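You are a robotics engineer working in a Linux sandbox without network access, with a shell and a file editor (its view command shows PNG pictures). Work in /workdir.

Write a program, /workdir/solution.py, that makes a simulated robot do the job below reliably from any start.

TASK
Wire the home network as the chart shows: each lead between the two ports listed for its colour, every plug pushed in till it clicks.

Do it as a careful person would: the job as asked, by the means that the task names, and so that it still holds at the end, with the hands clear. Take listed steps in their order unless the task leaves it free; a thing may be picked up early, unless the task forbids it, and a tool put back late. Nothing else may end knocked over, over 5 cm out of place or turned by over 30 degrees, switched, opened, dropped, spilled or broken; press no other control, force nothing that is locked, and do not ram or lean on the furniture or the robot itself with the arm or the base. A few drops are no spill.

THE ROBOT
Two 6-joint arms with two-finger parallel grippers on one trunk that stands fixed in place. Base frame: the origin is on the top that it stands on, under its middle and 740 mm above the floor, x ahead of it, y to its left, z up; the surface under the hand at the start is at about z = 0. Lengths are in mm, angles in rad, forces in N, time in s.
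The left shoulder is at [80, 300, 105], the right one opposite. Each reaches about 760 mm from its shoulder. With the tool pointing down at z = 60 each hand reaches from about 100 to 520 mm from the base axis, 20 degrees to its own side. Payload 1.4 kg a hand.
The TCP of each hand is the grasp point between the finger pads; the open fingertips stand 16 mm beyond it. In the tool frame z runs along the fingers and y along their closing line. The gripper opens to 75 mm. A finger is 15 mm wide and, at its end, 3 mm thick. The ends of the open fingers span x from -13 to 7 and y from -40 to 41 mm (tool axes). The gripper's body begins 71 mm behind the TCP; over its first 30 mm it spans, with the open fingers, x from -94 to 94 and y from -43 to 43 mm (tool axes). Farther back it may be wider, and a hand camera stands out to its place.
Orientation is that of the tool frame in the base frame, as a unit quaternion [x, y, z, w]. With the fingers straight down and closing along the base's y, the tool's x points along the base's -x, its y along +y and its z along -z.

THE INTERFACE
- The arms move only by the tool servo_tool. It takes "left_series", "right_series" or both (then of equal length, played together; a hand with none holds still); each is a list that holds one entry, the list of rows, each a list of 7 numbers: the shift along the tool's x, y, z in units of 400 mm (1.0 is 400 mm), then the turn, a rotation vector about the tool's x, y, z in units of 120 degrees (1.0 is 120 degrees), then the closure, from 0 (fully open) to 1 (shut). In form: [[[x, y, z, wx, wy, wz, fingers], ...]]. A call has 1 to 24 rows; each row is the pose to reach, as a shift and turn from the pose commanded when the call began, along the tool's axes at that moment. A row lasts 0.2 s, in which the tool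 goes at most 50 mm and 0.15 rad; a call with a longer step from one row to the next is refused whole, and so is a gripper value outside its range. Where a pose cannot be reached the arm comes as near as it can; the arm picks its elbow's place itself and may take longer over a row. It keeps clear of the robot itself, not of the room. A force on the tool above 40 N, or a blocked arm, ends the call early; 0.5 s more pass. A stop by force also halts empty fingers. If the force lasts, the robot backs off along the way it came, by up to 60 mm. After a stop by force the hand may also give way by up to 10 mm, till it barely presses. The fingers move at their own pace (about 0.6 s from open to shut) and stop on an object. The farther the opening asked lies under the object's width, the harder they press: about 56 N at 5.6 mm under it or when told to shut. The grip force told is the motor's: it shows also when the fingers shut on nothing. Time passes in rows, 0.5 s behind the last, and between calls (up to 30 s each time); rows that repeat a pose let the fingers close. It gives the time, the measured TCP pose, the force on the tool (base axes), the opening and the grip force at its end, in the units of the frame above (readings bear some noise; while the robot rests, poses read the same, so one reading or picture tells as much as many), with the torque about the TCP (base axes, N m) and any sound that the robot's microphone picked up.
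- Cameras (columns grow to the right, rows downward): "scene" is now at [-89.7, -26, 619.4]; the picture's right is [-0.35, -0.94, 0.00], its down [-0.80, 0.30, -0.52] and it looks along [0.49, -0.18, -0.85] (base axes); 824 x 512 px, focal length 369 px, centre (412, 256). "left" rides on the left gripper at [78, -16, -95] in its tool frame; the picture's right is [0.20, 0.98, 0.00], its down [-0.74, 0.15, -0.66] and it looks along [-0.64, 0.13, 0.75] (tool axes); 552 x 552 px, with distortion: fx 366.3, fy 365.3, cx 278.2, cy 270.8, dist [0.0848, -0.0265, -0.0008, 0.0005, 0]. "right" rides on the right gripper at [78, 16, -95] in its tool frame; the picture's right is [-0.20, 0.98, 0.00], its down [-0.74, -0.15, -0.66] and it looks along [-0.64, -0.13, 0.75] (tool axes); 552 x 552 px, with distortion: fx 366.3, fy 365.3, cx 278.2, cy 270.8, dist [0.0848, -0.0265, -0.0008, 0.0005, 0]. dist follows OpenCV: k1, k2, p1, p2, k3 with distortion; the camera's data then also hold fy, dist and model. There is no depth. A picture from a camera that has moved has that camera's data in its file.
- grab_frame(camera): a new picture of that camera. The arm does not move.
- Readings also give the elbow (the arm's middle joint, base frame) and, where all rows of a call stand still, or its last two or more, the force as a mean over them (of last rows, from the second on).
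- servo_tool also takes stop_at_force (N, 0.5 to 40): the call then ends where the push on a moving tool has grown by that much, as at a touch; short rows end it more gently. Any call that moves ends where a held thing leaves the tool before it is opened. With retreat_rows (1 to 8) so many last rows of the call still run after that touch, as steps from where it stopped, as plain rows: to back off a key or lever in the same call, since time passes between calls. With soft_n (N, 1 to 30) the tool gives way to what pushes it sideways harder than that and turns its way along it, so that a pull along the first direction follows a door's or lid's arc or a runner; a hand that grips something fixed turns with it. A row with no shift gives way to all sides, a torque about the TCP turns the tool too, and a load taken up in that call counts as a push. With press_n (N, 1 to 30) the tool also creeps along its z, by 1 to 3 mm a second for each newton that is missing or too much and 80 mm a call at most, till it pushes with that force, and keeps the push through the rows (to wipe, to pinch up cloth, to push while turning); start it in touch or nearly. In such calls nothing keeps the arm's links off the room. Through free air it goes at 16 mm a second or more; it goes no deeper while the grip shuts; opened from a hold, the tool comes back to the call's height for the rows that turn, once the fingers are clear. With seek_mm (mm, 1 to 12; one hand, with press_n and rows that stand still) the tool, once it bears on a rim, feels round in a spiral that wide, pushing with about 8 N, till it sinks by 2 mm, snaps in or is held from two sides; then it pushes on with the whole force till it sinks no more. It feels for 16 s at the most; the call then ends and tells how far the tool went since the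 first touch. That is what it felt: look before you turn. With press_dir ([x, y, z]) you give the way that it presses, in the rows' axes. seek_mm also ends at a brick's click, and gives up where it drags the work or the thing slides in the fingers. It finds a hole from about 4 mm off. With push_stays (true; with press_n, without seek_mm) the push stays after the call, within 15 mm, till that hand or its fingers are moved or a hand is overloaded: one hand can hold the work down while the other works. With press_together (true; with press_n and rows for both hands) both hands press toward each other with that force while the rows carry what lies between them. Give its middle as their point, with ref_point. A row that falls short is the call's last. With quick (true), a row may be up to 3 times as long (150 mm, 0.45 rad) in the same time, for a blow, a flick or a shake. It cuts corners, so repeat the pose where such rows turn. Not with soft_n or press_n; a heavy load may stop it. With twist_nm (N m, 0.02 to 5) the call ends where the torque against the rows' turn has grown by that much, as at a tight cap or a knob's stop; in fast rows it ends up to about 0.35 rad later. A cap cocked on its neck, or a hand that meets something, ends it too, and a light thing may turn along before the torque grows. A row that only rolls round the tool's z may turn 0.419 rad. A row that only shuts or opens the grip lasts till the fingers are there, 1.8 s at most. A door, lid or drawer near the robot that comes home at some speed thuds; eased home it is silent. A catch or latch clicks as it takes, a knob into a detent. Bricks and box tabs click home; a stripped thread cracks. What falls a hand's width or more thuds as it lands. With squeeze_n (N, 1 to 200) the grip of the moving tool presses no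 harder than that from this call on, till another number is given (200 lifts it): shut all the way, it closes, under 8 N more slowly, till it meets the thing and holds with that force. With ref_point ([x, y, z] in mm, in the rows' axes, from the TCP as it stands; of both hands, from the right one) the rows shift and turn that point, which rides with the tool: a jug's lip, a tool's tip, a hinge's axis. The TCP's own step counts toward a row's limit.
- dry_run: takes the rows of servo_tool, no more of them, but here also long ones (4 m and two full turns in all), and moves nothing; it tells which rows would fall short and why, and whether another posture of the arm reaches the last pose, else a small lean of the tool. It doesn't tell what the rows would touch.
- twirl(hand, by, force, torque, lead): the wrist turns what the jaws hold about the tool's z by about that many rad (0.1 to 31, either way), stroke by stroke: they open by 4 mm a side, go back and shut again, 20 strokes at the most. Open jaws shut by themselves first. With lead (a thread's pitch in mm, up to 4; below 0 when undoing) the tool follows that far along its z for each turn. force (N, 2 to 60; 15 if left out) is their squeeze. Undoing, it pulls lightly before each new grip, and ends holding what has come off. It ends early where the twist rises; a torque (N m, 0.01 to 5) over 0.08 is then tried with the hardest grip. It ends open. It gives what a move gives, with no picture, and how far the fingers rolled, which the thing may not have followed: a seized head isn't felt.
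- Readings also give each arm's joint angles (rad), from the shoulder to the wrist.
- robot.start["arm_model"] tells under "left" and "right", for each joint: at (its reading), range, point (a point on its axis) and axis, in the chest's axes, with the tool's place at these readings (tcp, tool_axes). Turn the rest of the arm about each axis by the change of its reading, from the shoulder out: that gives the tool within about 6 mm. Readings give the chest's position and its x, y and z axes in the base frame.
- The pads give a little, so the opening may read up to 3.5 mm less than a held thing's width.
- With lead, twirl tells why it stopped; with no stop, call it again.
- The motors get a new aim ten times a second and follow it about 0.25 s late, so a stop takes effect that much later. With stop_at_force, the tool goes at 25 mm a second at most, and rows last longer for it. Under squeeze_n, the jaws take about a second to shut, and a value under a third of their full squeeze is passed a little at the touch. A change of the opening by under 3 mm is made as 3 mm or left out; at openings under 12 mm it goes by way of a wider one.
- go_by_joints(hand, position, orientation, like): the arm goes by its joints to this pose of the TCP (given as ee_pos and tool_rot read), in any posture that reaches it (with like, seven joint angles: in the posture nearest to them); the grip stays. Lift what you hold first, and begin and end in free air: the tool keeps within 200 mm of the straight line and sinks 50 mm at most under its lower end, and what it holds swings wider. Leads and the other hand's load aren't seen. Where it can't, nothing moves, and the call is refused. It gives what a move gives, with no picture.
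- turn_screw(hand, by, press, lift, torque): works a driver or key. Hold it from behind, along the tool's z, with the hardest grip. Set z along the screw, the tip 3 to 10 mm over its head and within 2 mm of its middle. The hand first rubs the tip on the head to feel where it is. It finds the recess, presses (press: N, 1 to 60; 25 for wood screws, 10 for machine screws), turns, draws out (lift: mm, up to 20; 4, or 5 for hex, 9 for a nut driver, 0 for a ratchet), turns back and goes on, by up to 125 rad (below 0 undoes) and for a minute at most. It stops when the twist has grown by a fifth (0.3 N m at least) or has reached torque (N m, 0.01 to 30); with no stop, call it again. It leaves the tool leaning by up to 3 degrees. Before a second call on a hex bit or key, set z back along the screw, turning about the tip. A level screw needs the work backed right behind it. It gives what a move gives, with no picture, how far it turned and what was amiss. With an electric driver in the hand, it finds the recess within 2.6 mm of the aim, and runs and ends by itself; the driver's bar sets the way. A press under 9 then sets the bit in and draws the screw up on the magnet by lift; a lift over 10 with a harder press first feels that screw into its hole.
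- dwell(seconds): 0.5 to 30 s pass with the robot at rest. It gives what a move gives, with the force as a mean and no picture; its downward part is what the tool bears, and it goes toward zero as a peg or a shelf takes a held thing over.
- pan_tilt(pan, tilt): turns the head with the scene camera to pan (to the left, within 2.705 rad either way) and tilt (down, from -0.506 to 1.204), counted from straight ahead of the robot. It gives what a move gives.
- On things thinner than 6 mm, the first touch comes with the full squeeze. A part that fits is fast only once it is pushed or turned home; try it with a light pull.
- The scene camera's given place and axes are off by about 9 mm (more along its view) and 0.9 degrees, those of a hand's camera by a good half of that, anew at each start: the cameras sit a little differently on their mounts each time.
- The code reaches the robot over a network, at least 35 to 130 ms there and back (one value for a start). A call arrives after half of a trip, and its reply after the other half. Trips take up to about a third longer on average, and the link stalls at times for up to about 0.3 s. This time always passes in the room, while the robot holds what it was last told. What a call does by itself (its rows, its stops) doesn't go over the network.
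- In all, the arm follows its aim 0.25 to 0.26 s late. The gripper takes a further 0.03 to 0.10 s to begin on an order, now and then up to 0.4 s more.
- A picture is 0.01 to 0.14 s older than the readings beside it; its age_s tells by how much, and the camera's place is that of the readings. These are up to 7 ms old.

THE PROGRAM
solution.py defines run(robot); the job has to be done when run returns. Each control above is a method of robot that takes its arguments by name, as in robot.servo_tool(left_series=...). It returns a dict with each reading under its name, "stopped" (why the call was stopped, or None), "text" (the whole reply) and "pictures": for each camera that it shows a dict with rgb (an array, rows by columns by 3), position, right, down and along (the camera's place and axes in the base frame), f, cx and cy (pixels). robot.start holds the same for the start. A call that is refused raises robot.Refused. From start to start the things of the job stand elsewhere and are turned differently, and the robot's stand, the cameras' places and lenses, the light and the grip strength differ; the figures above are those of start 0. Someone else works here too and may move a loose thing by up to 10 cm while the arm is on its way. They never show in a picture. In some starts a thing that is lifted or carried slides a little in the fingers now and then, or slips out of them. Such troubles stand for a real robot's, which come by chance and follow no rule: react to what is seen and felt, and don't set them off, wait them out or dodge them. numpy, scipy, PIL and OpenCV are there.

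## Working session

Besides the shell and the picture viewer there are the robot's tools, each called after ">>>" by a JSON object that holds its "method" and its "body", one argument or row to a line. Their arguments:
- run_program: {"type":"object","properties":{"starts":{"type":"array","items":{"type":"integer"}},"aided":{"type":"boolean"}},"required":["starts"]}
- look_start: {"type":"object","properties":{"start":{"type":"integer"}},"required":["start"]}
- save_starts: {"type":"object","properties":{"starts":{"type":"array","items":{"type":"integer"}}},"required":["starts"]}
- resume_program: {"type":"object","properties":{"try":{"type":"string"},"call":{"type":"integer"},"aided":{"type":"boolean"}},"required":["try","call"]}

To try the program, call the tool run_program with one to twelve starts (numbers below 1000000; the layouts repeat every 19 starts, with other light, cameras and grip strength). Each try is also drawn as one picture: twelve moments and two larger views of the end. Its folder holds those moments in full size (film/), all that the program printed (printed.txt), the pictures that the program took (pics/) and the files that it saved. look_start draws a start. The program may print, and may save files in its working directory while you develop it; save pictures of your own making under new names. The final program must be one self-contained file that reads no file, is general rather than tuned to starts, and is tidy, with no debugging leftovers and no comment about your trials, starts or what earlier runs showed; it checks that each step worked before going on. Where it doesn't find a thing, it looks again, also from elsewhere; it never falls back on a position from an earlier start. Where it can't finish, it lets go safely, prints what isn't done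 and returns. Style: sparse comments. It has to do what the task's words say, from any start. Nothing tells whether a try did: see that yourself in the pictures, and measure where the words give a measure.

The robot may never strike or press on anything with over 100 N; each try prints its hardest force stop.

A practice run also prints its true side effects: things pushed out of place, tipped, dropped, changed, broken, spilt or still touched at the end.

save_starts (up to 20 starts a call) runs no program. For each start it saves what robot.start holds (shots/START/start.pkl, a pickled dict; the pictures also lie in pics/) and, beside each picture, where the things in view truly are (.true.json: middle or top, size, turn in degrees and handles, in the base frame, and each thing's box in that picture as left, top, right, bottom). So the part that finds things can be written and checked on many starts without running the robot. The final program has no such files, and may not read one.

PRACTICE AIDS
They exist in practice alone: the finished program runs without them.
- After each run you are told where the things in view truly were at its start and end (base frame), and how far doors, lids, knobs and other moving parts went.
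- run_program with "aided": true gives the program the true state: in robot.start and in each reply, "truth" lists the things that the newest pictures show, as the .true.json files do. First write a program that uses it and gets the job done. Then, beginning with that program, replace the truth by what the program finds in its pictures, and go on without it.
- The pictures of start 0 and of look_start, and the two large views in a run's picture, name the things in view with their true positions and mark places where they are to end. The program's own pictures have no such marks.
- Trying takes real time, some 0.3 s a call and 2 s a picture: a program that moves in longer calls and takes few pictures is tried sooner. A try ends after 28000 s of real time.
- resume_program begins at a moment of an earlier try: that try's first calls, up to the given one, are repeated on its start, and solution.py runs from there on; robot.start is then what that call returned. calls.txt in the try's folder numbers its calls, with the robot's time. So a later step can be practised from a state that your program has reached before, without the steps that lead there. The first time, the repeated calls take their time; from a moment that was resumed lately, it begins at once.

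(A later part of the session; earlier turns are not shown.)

>>> {"method": "run_program", "body": {
  "starts": [58,59,61,62,66,68,69,71,72,73,74,75],
  "aided": true
}}

```text
start 58: the program ran to its end; ended at 2007 s after 898 calls; force stops 1, the hardest at 40 N; side effects: none; picture: runs/037_start58/film.png
truly, at the start (base frame, mm): red patch lead middle [249.0, 241.0, 5.0]; red plug middle [344.0, 231.0, 6.0], turned -109.0 degrees; red plug middle [338.0, 194.0, 6.0], turned -108.0 degrees; yellow patch lead middle [263.0, 292.0, 5.0]; yellow plug middle [360.0, 320.0, 6.0], turned -84.0 degrees; yellow plug middle [358.0, 282.0, 6.0], turned -83.0 degrees; green patch lead middle [160.0, 8.0, 3.0]; green plug middle [268.0, -23.0, 6.0], turned -115.0 degrees; green plug middle [251.0, -59.0, 6.0], turned -116.0 degrees; orange patch lead middle [210.0, 140.0, 3.0]; orange plug middle [322.0, 152.0, 6.0], turned -94.0 degrees; orange plug middle [319.0, 112.0, 6.0], turned -94.0 degrees; blue patch lead middle [184.0, 38.0, 7.0]; blue plug middle [291.0, 73.0, 6.0], turned -82.0 degrees; blue plug middle [297.0, 35.0, 7.0], turned -83.0 degrees; pink patch lead middle [236.0, -245.0, 3.0]
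truly, at the end (base frame, mm): red patch lead middle [249.0, 241.0, 5.0]; red plug middle [344.0, 231.0, 6.0], turned -109.0 degrees; red plug middle [338.0, 194.0, 6.0], turned -108.0 degrees; yellow patch lead middle [263.0, 292.0, 5.0]; yellow plug middle [360.0, 320.0, 6.0], turned -84.0 degrees; yellow plug middle [358.0, 282.0, 6.0], turned -83.0 degrees; green patch lead middle [262.0, -104.0, 12.0]; green plug middle [378.0, -159.0, 28.0], turned -91.0 degrees; green plug middle [243.0, 3.0, 10.0], turned 14.0 degrees; orange patch lead middle [210.0, 142.0, 3.0]; orange plug middle [322.0, 152.0, 6.0], turned -94.0 degrees; orange plug middle [320.0, 112.0, 6.0], turned -98.0 degrees; blue patch lead middle [102.0, 85.0, 3.0]; blue plug middle [214.0, 108.0, 6.0], turned -87.0 degrees; blue plug middle [212.0, 68.0, 6.0], turned -89.0 degrees; pink patch lead middle [265.0, -39.0, 19.0]
TIME LIMIT
plugged 5 failures {'green': 5, 'pink': 2, 'black': 2} cpu 456 clock 1986

start 59: the program ran to its end; ended at 2005 s after 961 calls; force stops 1, the hardest at 40 N; side effects: none; picture: runs/037_start59/film.png
truly, at the start (base frame, mm): red patch lead middle [260.0, 237.0, 5.0]; red plug middle [348.0, 284.0, 6.0], turned -73.0 degrees; red plug middle [357.0, 244.0, 6.0], turned -74.0 degrees; yellow patch lead middle [190.0, 345.0, 3.0]; yellow plug middle [288.0, 353.0, 6.0], turned -97.0 degrees; yellow plug middle [283.0, 313.0, 6.0], turned -97.0 degrees; green patch lead middle [214.0, 1.0, 3.0]; green plug middle [323.0, 31.0, 6.0], turned -86.0 degrees; green plug middle [325.0, -15.0, 6.0], turned -87.0 degrees; orange patch lead middle [246.0, 184.0, 5.0]; orange plug middle [356.0, 201.0, 6.0], turned -92.0 degrees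; orange plug middle [358.0, 160.0, 6.0], turned -91.0 degrees; blue patch lead middle [290.0, 38.0, 4.0]; blue plug middle [408.0, 34.0, 6.0], turned -100.0 degrees; blue plug middle [387.0, -11.0, 6.0], turned -102.0 degrees; pink patch lead middle [200.0, -230.0, 3.0]
truly, at the end (base frame, mm): red patch lead middle [260.0, 237.0, 5.0]; red plug middle [348.0, 284.0, 6.0], turned -73.0 degrees; red plug middle [357.0, 244.0, 6.0], turned -74.0 degrees; yellow patch lead middle [190.0, 345.0, 3.0]; yellow plug middle [288.0, 353.0, 6.0], turned -97.0 degrees; yellow plug middle [283.0, 313.0, 6.0], turned -97.0 degrees; green patch lead middle [339.0, 16.0, 17.0]; green plug middle [428.0, 140.0, 28.0], turned -89.0 degrees; green plug middle [428.0, -108.0, 28.0], turned -92.0 degrees; orange patch lead middle [246.0, 184.0, 5.0]; orange plug middle [356.0, 201.0, 6.0], turned -92.0 degrees; orange plug middle [358.0, 160.0, 6.0], turned -91.0 degrees; blue patch lead middle [289.0, -122.0, 20.0]; blue plug middle [428.0, -171.0, 28.0], turned -90.0 degrees; blue plug middle [251.0, 19.0, 11.0], turned 14.0 degrees; pink patch lead middle [339.0, -77.0, 19.0]
TIME LIMIT
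plugged 10 failures {'green': 1, 'blue': 3, 'black': 5} cpu 243 clock 2005

start 61: the program ran to its end; ended at 1567 s after 775 calls; force stops 0; side effects: none; picture: runs/037_start61/film.png
truly, at the start (base frame, mm): red patch lead middle [186.0, 360.0, 3.0]; red plug middle [283.0, 345.0, 6.0], turned -111.0 degrees; red plug middle [269.0, 308.0, 6.0], turned -111.0 degrees; yellow patch lead middle [278.0, 477.0, 5.0]; yellow plug middle [363.0, 444.0, 6.0], turned -123.0 degrees; yellow plug middle [341.0, 411.0, 6.0], turned -123.0 degrees; green patch lead middle [182.0, 17.0, 3.0]; green plug middle [274.0, 82.0, 6.0], turned -65.0 degrees; green plug middle [291.0, 46.0, 6.0], turned -65.0 degrees; orange patch lead middle [237.0, 214.0, 3.0]; orange plug middle [344.0, 250.0, 6.0], turned -82.0 degrees; orange plug middle [350.0, 211.0, 6.0], turned -82.0 degrees; blue patch lead middle [231.0, 145.0, 3.0]; blue plug middle [339.0, 175.0, 6.0], turned -85.0 degrees; blue plug middle [343.0, 135.0, 6.0], turned -85.0 degrees; pink patch lead middle [242.0, -160.0, 3.0]
truly, at the end (base frame, mm): red patch lead middle [284.0, 388.0, 17.0]; red plug middle [378.0, 431.0, 28.0], turned -88.0 degrees; red plug middle [378.0, 358.0, 28.0], turned -91.0 degrees; yellow patch lead middle [291.0, 302.0, 23.0]; yellow plug middle [378.0, 322.0, 28.0], turned -91.0 degrees; yellow plug middle [378.0, 253.0, 28.0], turned -91.0 degrees; green patch lead middle [289.0, 66.0, 16.0]; green plug middle [378.0, 190.0, 28.0], turned -88.0 degrees; green plug middle [378.0, -58.0, 28.0], turned -92.0 degrees; orange patch lead middle [277.0, 65.0, 21.0]; orange plug middle [378.0, 159.0, 28.0], turned -89.0 degrees; orange plug middle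 [378.0, -27.0, 28.0], turned -92.0 degrees; blue patch lead middle [289.0, 4.0, 22.0]; blue plug middle [378.0, 128.0, 28.0], turned -89.0 degrees; blue plug middle [378.0, -121.0, 28.0], turned -91.0 degrees; pink patch lead middle [292.0, -37.0, 18.0]
plugged 18 failures {'teal': 1} cpu 300 clock 1536

start 62: the program ran to its end; ended at 981 s after 565 calls; force stops 0; side effects: none; picture: runs/037_start62/film.png
truly, at the start (base frame, mm): red patch lead middle [254.0, 249.0, 3.0]; red plug middle [353.0, 246.0, 6.0], turned -104.0 degrees; red plug middle [342.0, 207.0, 6.0], turned -104.0 degrees; yellow patch lead middle [259.0, 318.0, 3.0]; yellow plug middle [352.0, 349.0, 6.0], turned -84.0 degrees; yellow plug middle [357.0, 309.0, 6.0], turned -84.0 degrees; green patch lead middle [223.0, -99.0, 3.0]; green plug middle [310.0, -27.0, 6.0], turned -61.0 degrees; green plug middle [330.0, -62.0, 6.0], turned -61.0 degrees; orange patch lead middle [241.0, 150.0, 3.0]; orange plug middle [352.0, 170.0, 6.0], turned -90.0 degrees; orange plug middle [352.0, 130.0, 6.0], turned -90.0 degrees; blue patch lead middle [249.0, 69.0, 3.0]; blue plug middle [360.0, 88.0, 6.0], turned -91.0 degrees; blue plug middle [360.0, 48.0, 6.0], turned -90.0 degrees; pink patch lead middle [191.0, -215.0, 3.0]
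truly, at the end (base frame, mm): red patch lead middle [334.0, 294.0, 16.0]; red plug middle [428.0, 332.0, 28.0], turned -90.0 degrees; red plug middle [428.0, 258.0, 28.0], turned -90.0 degrees; yellow patch lead middle [333.0, 188.0, 16.0]; yellow plug middle [428.0, 222.0, 28.0], turned -90.0 degrees; yellow plug middle [428.0, 153.0, 28.0], turned -91.0 degrees; green patch lead middle [339.0, -34.0, 17.0]; green plug middle [428.0, 90.0, 28.0], turned -88.0 degrees; green plug middle [428.0, -158.0, 28.0], turned -92.0 degrees; orange patch lead middle [327.0, -35.0, 20.0]; orange plug middle [427.0, 59.0, 29.0], turned -90.0 degrees; orange plug middle [428.0, -128.0, 28.0], turned -91.0 degrees; blue patch lead middle [339.0, -97.0, 21.0]; blue plug middle [428.0, 28.0, 28.0], turned -88.0 degrees; blue plug middle [428.0, -221.0, 28.0], turned -91.0 degrees; pink patch lead middle [339.0, -127.0, 19.0]
plugged 18 failures {} cpu 88 clock 952

start 66: the program ran to its end; ended at 2003 s after 1134 calls; force stops 1, the hardest at 40 N; side effects: none; picture: runs/037_start66/film.png
truly, at the start (base frame, mm): red patch lead middle [285.0, 262.0, 3.0]; red plug middle [380.0, 238.0, 6.0], turned -116.0 degrees; red plug middle [363.0, 202.0, 6.0], turned -116.0 degrees; yellow patch lead middle [326.0, 379.0, 5.0]; yellow plug middle [408.0, 343.0, 6.0], turned -126.0 degrees; yellow plug middle [385.0, 311.0, 6.0], turned -126.0 degrees; green patch lead middle [302.0, -23.0, 3.0]; green plug middle [414.0, -13.0, 6.0], turned -95.0 degrees; green plug middle [411.0, -52.0, 6.0], turned -95.0 degrees; orange patch lead middle [276.0, 167.0, 3.0]; orange plug middle [386.0, 139.0, 6.0], turned -115.0 degrees; orange plug middle [369.0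, 102.0, 6.0], turned -115.0 degrees; blue patch lead middle [301.0, 46.0, 3.0]; blue plug middle [412.0, 63.0, 6.0], turned -92.0 degrees; blue plug middle [411.0, 23.0, 6.0], turned -92.0 degrees; pink patch lead middle [290.0, -250.0, 4.0]
truly, at the end (base frame, mm): red patch lead middle [334.0, 296.0, 15.0]; red plug middle [428.0, 332.0, 28.0], turned -89.0 degrees; red plug middle [428.0, 258.0, 28.0], turned -91.0 degrees; yellow patch lead middle [340.0, 190.0, 17.0]; yellow plug middle [428.0, 222.0, 28.0], turned -90.0 degrees; yellow plug middle [428.0, 153.0, 27.0], turned -91.0 degrees; green patch lead middle [340.0, -35.0, 16.0]; green plug middle [428.0, 90.0, 28.0], turned -88.0 degrees; green plug middle [428.0, -159.0, 28.0], turned -91.0 degrees; orange patch lead middle [326.0, -35.0, 18.0]; orange plug middle [428.0, 59.0, 28.0], turned -89.0 degrees; orange plug middle [427.0, -127.0, 28.0], turned -93.0 degrees; blue patch lead middle [339.0, -97.0, 20.0]; blue plug middle [428.0, 28.0, 28.0], turned -89.0 degrees; blue plug middle [428.0, -221.0, 28.0], turned -91.0 degrees; pink patch lead middle [345.0, -118.0, 19.0]
TIME LIMIT
plugged 18 failures {'orange': 14} cpu 269 clock 1978

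start 68: the program ran to its end; ended at 1435 s after 788 calls; force stops 0; side effects: none; picture: runs/037_start68/film.png
truly, at the start (base frame, mm): red patch lead middle [300.0, 281.0, 3.0]; red plug middle [398.0, 278.0, 6.0], turned -104.0 degrees; red plug middle [388.0, 239.0, 6.0], turned -103.0 degrees; yellow patch lead middle [233.0, 302.0, 5.0]; yellow plug middle [315.0, 362.0, 6.0], turned -64.0 degrees; yellow plug middle [330.0, 309.0, 8.0], turned -71.0 degrees; green patch lead middle [256.0, -13.0, 4.0]; green plug middle [358.0, 35.0, 7.0], turned -75.0 degrees; green plug middle [369.0, -4.0, 6.0], turned -75.0 degrees; orange patch lead middle [298.0, 184.0, 3.0]; orange plug middle [411.0, 189.0, 6.0], turned -98.0 degrees; orange plug middle [405.0, 149.0, 6.0], turned -98.0 degrees; blue patch lead middle [350.0, 29.0, 3.0]; blue plug middle [453.0, 75.0, 6.0], turned -76.0 degrees; blue plug middle [463.0, 36.0, 6.0], turned -76.0 degrees; pink patch lead middle [315.0, -207.0, 3.0]
truly, at the end (base frame, mm): red patch lead middle [384.0, 345.0, 16.0]; red plug middle [478.0, 382.0, 28.0], turned -90.0 degrees; red plug middle [478.0, 308.0, 28.0], turned -91.0 degrees; yellow patch lead middle [384.0, 238.0, 16.0]; yellow plug middle [478.0, 272.0, 28.0], turned -90.0 degrees; yellow plug middle [478.0, 203.0, 28.0], turned -91.0 degrees; green patch lead middle [390.0, 15.0, 14.0]; green plug middle [478.0, 140.0, 28.0], turned -88.0 degrees; green plug middle [478.0, -109.0, 28.0], turned -92.0 degrees; orange patch lead middle [377.0, 16.0, 18.0]; orange plug middle [478.0, 110.0, 28.0], turned -90.0 degrees; orange plug middle [478.0, -78.0, 28.0], turned -92.0 degrees; blue patch lead middle [399.0, -46.0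, 24.0]; blue plug middle [478.0, 79.0, 28.0], turned 89.0 degrees; blue plug middle [478.0, -170.0, 28.0], turned -93.0 degrees; pink patch lead middle [393.0, -77.0, 17.0]
plugged 18 failures {} cpu 146 clock 1406

start 69: the program ran to its end; ended at 2008 s after 956 calls; force stops 1, the hardest at 175 N; side effects: none; picture: runs/037_start69/film.png
truly, at the start (base frame, mm): red patch lead middle [266.0, 284.0, 3.0]; red plug middle [364.0, 276.0, 6.0], turned -107.0 degrees; red plug middle [352.0, 238.0, 6.0], turned -107.0 degrees; yellow patch lead middle [360.0, 300.0, 3.0]; yellow plug middle [440.0, 280.0, 6.0], turned -95.0 degrees; yellow plug middle [437.0, 240.0, 6.0], turned -95.0 degrees; green patch lead middle [299.0, -68.0, 3.0]; green plug middle [378.0, 12.0, 6.0], turned -55.0 degrees; green plug middle [401.0, -21.0, 6.0], turned -55.0 degrees; orange patch lead middle [342.0, 211.0, 3.0]; orange plug middle [455.0, 198.0, 6.0], turned -112.0 degrees; orange plug middle [440.0, 161.0, 6.0], turned -112.0 degrees; blue patch lead middle [310.0, 120.0, 3.0]; blue plug middle [422.0, 108.0, 6.0], turned -107.0 degrees; blue plug middle [410.0, 69.0, 6.0], turned -107.0 degrees; pink patch lead middle [335.0, -197.0, 9.0]
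truly, at the end (base frame, mm): red patch lead middle [266.0, 284.0, 3.0]; red plug middle [364.0, 276.0, 6.0], turned -107.0 degrees; red plug middle [352.0, 238.0, 6.0], turned -107.0 degrees; yellow patch lead middle [360.0, 300.0, 3.0]; yellow plug middle [440.0, 280.0, 6.0], turned -95.0 degrees; yellow plug middle [437.0, 240.0, 6.0], turned -95.0 degrees; green patch lead middle [390.0, 16.0, 16.0]; green plug middle [478.0, 140.0, 28.0], turned -88.0 degrees; green plug middle [478.0, -108.0, 28.0], turned -92.0 degrees; orange patch lead middle [342.0, 211.0, 3.0]; orange plug middle [455.0, 198.0, 6.0], turned -112.0 degrees; orange plug middle [440.0, 161.0, 6.0], turned -112.0 degrees; blue patch lead middle [347.0, -161.0, 15.0]; blue plug middle [478.0, -171.0, 28.0], turned -91.0 degrees; blue plug middle [308.0, -37.0, 8.0], turned 10.0 degrees; pink patch lead middle [355.0, -28.0, 13.0]
TIME LIMIT
plugged 9 failures {'blue': 2, 'pink': 5} cpu 399 clock 1993

start 71: the program ran to its end; ended at 2003 s after 1027 calls; force stops 3, the hardest at 47 N; side effects: none; picture: runs/037_start71/film.png
truly, at the start (base frame, mm): red patch lead middle [365.0, 255.0, 3.0]; red plug middle [462.0, 235.0, 6.0], turned -113.0 degrees; red plug middle [445.0, 199.0, 6.0], turned -115.0 degrees; yellow patch lead middle [258.0, 287.0, 4.0]; yellow plug middle [340.0, 339.0, 6.0], turned -69.0 degrees; yellow plug middle [353.0, 308.0, 6.0], turned -66.0 degrees; green patch lead middle [317.0, -66.0, 3.0]; green plug middle [421.0, -34.0, 6.0], turned -74.0 degrees; green plug middle [431.0, -73.0, 6.0], turned -74.0 degrees; orange patch lead middle [280.0, 125.0, 4.0]; orange plug middle [394.0, 145.0, 6.0], turned -86.0 degrees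; orange plug middle [387.0, 123.0, 6.0], turned -79.0 degrees; blue patch lead middle [282.0, 73.0, 4.0]; blue plug middle [393.0, 69.0, 6.0], turned -102.0 degrees; blue plug middle [389.0, 31.0, 6.0], turned -102.0 degrees; pink patch lead middle [337.0, -262.0, 3.0]
truly, at the end (base frame, mm): red patch lead middle [371.0, 309.0, 10.0]; red plug middle [478.0, 332.0, 28.0], turned -90.0 degrees; red plug middle [436.0, 221.0, 6.0], turned -128.0 degrees; yellow patch lead middle [256.0, 196.0, 3.0]; yellow plug middle [352.0, 212.0, 6.0], turned -91.0 degrees; yellow plug middle [352.0, 176.0, 6.0], turned -92.0 degrees; green patch lead middle [390.0, -31.0, 14.0]; green plug middle [477.0, 90.0, 28.0], turned -87.0 degrees; green plug middle [478.0, -158.0, 28.0], turned -92.0 degrees; orange patch lead middle [349.0, 85.0, 14.0]; orange plug middle [416.0, 161.0, 9.0], turned 99.0 degrees; orange plug middle [302.0, 103.0, 12.0], turned 130.0 degrees; blue patch lead middle [392.0, -82.0, 22.0]; blue plug middle [478.0, 29.0, 28.0], turned -91.0 degrees; blue plug middle [478.0, -220.0, 28.0], turned -92.0 degrees; pink patch lead middle [389.0, -127.0, 18.0]
TIME LIMIT
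plugged 13 failures {'orange': 1, 'blue': 4, 'teal': 2} cpu 195 clock 2003

start 72: the program ran to its end; ended at 2005 s after 1013 calls; force stops 0; side effects: none; picture: runs/037_start72/film.png
truly, at the start (base frame, mm): red patch lead middle [303.0, 148.0, 3.0]; red plug middle [398.0, 174.0, 6.0], turned -86.0 degrees; red plug middle [400.0, 135.0, 6.0], turned -86.0 degrees; yellow patch lead middle [340.0, 288.0, 3.0]; yellow plug middle [436.0, 307.0, 6.0], turned -90.0 degrees; yellow plug middle [436.0, 267.0, 6.0], turned -90.0 degrees; green patch lead middle [306.0, -95.0, 4.0]; green plug middle [405.0, -46.0, 6.0], turned -79.0 degrees; green plug middle [424.0, -101.0, 7.0], turned -84.0 degrees; orange patch lead middle [281.0, 71.0, 3.0]; orange plug middle [393.0, 96.0, 6.0], turned -86.0 degrees; orange plug middle [391.0, 55.0, 6.0], turned -86.0 degrees; blue patch lead middle [316.0, 45.0, 5.0]; blue plug middle [432.0, 17.0, 6.0], turned -111.0 degrees; blue plug middle [401.0, -21.0, 6.0], turned -113.0 degrees; pink patch lead middle [354.0, -295.0, 3.0]
truly, at the end (base frame, mm): red patch lead middle [303.0, 159.0, 3.0]; red plug middle [398.0, 175.0, 6.0], turned -92.0 degrees; red plug middle [400.0, 135.0, 6.0], turned -93.0 degrees; yellow patch lead middle [340.0, 288.0, 3.0]; yellow plug middle [436.0, 307.0, 6.0], turned -90.0 degrees; yellow plug middle [436.0, 267.0, 6.0], turned -90.0 degrees; green patch lead middle [238.0, -159.0, 9.0]; green plug middle [159.0, -129.0, 9.0], turned -162.0 degrees; green plug middle [268.0, -118.0, 11.0], turned -67.0 degrees; orange patch lead middle [274.0, 106.0, 4.0]; orange plug middle [388.0, 100.0, 6.0], turned -102.0 degrees; orange plug middle [379.0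, 79.0, 7.0], turned -92.0 degrees; blue patch lead middle [245.0, 49.0, 5.0]; blue plug middle [281.0, -47.0, 8.0], turned -132.0 degrees; blue plug middle [241.0, -52.0, 6.0], turned -166.0 degrees; pink patch lead middle [388.0, -176.0, 21.0]
TIME LIMIT
plugged 7 failures {'green': 6, 'teal': 4, 'black': 1} cpu 306 clock 1990

start 73: the program ran to its end; ended at 2005 s after 1087 calls; force stops 1, the hardest at 40 N; side effects: none; picture: runs/037_start73/film.png
truly, at the start (base frame, mm): red patch lead middle [349.0, 224.0, 3.0]; red plug middle [444.0, 248.0, 6.0], turned -88.0 degrees; red plug middle [446.0, 208.0, 6.0], turned -88.0 degrees; yellow patch lead middle [361.0, 321.0, 3.0]; yellow plug middle [445.0, 371.0, 6.0], turned -71.0 degrees; yellow plug middle [458.0, 333.0, 6.0], turned -71.0 degrees; green patch lead middle [316.0, -15.0, 3.0]; green plug middle [426.0, -29.0, 6.0], turned -109.0 degrees; green plug middle [416.0, -68.0, 6.0], turned -109.0 degrees; orange patch lead middle [293.0, 165.0, 3.0]; orange plug middle [406.0, 169.0, 6.0], turned -98.0 degrees; orange plug middle [400.0, 129.0, 6.0], turned -98.0 degrees; blue patch lead middle [313.0, 65.0, 3.0]; blue plug middle [429.0, 65.0, 6.0], turned -97.0 degrees; blue plug middle [417.0, 34.0, 6.0], turned -96.0 degrees; pink patch lead middle [273.0, -249.0, 3.0]
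truly, at the end (base frame, mm): red patch lead middle [349.0, 224.0, 3.0]; red plug middle [444.0, 248.0, 6.0], turned -88.0 degrees; red plug middle [446.0, 208.0, 6.0], turned -88.0 degrees; yellow patch lead middle [361.0, 321.0, 3.0]; yellow plug middle [445.0, 371.0, 6.0], turned -71.0 degrees; yellow plug middle [458.0, 333.0, 6.0], turned -71.0 degrees; green patch lead middle [82.0, -7.0, 3.0]; green plug middle [118.0, -106.0, 6.0], turned -177.0 degrees; green plug middle [104.0, -121.0, 6.0], turned -163.0 degrees; orange patch lead middle [293.0, 165.0, 3.0]; orange plug middle [406.0, 169.0, 6.0], turned -98.0 degrees; orange plug middle [400.0, 129.0, 6.0], turned -98.0 degrees; blue patch lead middle [195.0, 70.0, 5.0]; blue plug middle [308.0, 66.0, 6.0], turned -98.0 degrees; blue plug middle [302.0, 56.0, 18.0], turned -87.0 degrees; pink patch lead middle [211.0, -132.0, 3.0]
TIME LIMIT
plugged 2 failures {'green': 12, 'pink': 12, 'purple': 11} cpu 215 clock 1999

start 74: the program ran to its end; ended at 2003 s after 991 calls; force stops 0; side effects: none; picture: runs/037_start74/film.png
truly, at the start (base frame, mm): red patch lead middle [208.0, 223.0, 6.0]; red plug middle [305.0, 218.0, 7.0], turned -107.0 degrees; red plug middle [296.0, 177.0, 7.0], turned -106.0 degrees; yellow patch lead middle [295.0, 244.0, 3.0]; yellow plug middle [375.0, 270.0, 6.0], turned -61.0 degrees; yellow plug middle [394.0, 235.0, 6.0], turned -63.0 degrees; green patch lead middle [286.0, -54.0, 3.0]; green plug middle [395.0, -24.0, 6.0], turned -84.0 degrees; green plug middle [399.0, -63.0, 6.0], turned -84.0 degrees; orange patch lead middle [292.0, 181.0, 3.0]; orange plug middle [400.0, 145.0, 6.0], turned -119.0 degrees; orange plug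 middle [380.0, 110.0, 6.0], turned -119.0 degrees; blue patch lead middle [279.0, 69.0, 3.0]; blue plug middle [392.0, 65.0, 6.0], turned -102.0 degrees; blue plug middle [383.0, 26.0, 6.0], turned -102.0 degrees; pink patch lead middle [250.0, -198.0, 3.0]
truly, at the end (base frame, mm): red patch lead middle [337.0, 278.0, 24.0]; red plug middle [428.0, 331.0, 28.0], turned -88.0 degrees; red plug middle [428.0, 258.0, 28.0], turned -89.0 degrees; yellow patch lead middle [230.0, 223.0, 3.0]; yellow plug middle [315.0, 213.0, 6.0], turned -88.0 degrees; yellow plug middle [309.0, 159.0, 6.0], turned -98.0 degrees; green patch lead middle [339.0, -34.0, 17.0]; green plug middle [428.0, 90.0, 28.0], turned -88.0 degrees; green plug middle [428.0, -159.0, 28.0], turned -92.0 degrees; orange patch lead middle [241.0, 230.0, 22.0]; orange plug middle [185.0, 172.0, 21.0], turned -47.0 degrees; orange plug middle [241.0, 163.0, 6.0], turned 66.0 degrees; blue patch lead middle [339.0, -95.0, 21.0]; blue plug middle [428.0, 28.0, 28.0], turned -89.0 degrees; blue plug middle [428.0, -220.0, 28.0], turned -92.0 degrees; pink patch lead middle [339.0, -127.0, 18.0]
TIME LIMIT
plugged 14 failures {'black': 1} cpu 212 clock 1999

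start 75: the program ran to its end; ended at 2005 s after 892 calls; force stops 0; side effects: none; picture: runs/037_start75/film.png
truly, at the start (base frame, mm): red patch lead middle [253.0, 301.0, 3.0]; red plug middle [346.0, 270.0, 6.0], turned -121.0 degrees; red plug middle [325.0, 235.0, 6.0], turned -121.0 degrees; yellow patch lead middle [365.0, 295.0, 3.0]; yellow plug middle [451.0, 308.0, 6.0], turned -75.0 degrees; yellow plug middle [462.0, 269.0, 6.0], turned -75.0 degrees; green patch lead middle [311.0, 14.0, 3.0]; green plug middle [421.0, 41.0, 6.0], turned -87.0 degrees; green plug middle [423.0, 1.0, 6.0], turned -87.0 degrees; orange patch lead middle [327.0, 133.0, 4.0]; orange plug middle [420.0, 207.0, 6.0], turned -59.0 degrees; orange plug middle [430.0, 163.0, 6.0], turned -58.0 degrees; blue patch lead middle [279.0, 102.0, 3.0]; blue plug middle [393.0, 116.0, 6.0], turned -92.0 degrees; blue plug middle [385.0, 60.0, 6.0], turned -101.0 degrees; pink patch lead middle [272.0, -173.0, 3.0]
truly, at the end (base frame, mm): red patch lead middle [364.0, 416.0, 7.0]; red plug middle [427.0, 353.0, 6.0], turned -148.0 degrees; red plug middle [448.0, 369.0, 8.0], turned -112.0 degrees; yellow patch lead middle [383.0, 403.0, 8.0]; yellow plug middle [421.0, 331.0, 8.0], turned -137.0 degrees; yellow plug middle [462.0, 348.0, 10.0], turned -97.0 degrees; green patch lead middle [389.0, 14.0, 15.0]; green plug middle [478.0, 140.0, 28.0], turned -88.0 degrees; green plug middle [478.0, -108.0, 28.0], turned -92.0 degrees; orange patch lead middle [377.0, -15.0, 26.0]; orange plug middle [343.0, 136.0, 8.0], turned -79.0 degrees; orange plug middle [478.0, -78.0, 28.0], turned -91.0 degrees; blue patch lead middle [403.0, -44.0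, 26.0]; blue plug middle [478.0, -170.0, 28.0], turned -92.0 degrees; blue plug middle [478.0, 78.0, 28.0], turned -88.0 degrees; pink patch lead middle [389.0, -77.0, 17.0]
TIME LIMIT
plugged 13 failures {'orange': 1, 'blue': 1} cpu 446 clock 1998
```

```bash
cd /workdir; wc -l src/*; ls dev | head -80; ls runs | tail -15; df -h . | tail -1
```

```text
  150 src/a_geom.py
  203 src/b_edges.py
   56 src/c_fingers.py
  339 src/d_plugs.py
   43 src/e_kin.py
  211 src/f_arm.py
  422 src/g_hand.py
  451 src/h_task.py
 1875 total
__pycache__
an1.py
an10.py
an11.py
an12.py
an13.py
an14.py
an15.py
an16.py
an17.py
an18.py
an2.py
an20.py
an21.py
an22.py
an23.py
an24.py
an25.py
an26.py
an3.pkl
an3.py
an31.py
an32.py
an33.py
an36.py
an36b.py
an37.py
an4.py
an5.py
an6.py
an7.py
an8.py
an9.py
ba.pkl
ba.py
ba2.py
base.py
build.sh
cam.py
cu.py
cv.py
e1.py
e2.py
ed.py
exp.py
exp2.py
exp3.py
fb.py
fin.py
fing.py
first.py
har.py
hov.py
hv.py
ins.py
la.py
latch.py
mis.sh
mk.py
mk_c.py
mont.py
ov.py
ov2.py
pl.py
pv.py
reach.py
rect.py
rows.pkl
rp.py
rs.py
sc.py
seat_t.py
sh.py
sheet.py
sheet2.py
side_t.py
sol.py
sol034.py
src_old1
st_a.pkl
034_start60
035_start0
036_start0
037_start58
037_start59
037_start61
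037_start62
037_start66
037_start68
037_start69
037_start71
037_start72
037_start73
037_start74
037_start75
/dev/vda        252G  5.6G   76G   7% /
```

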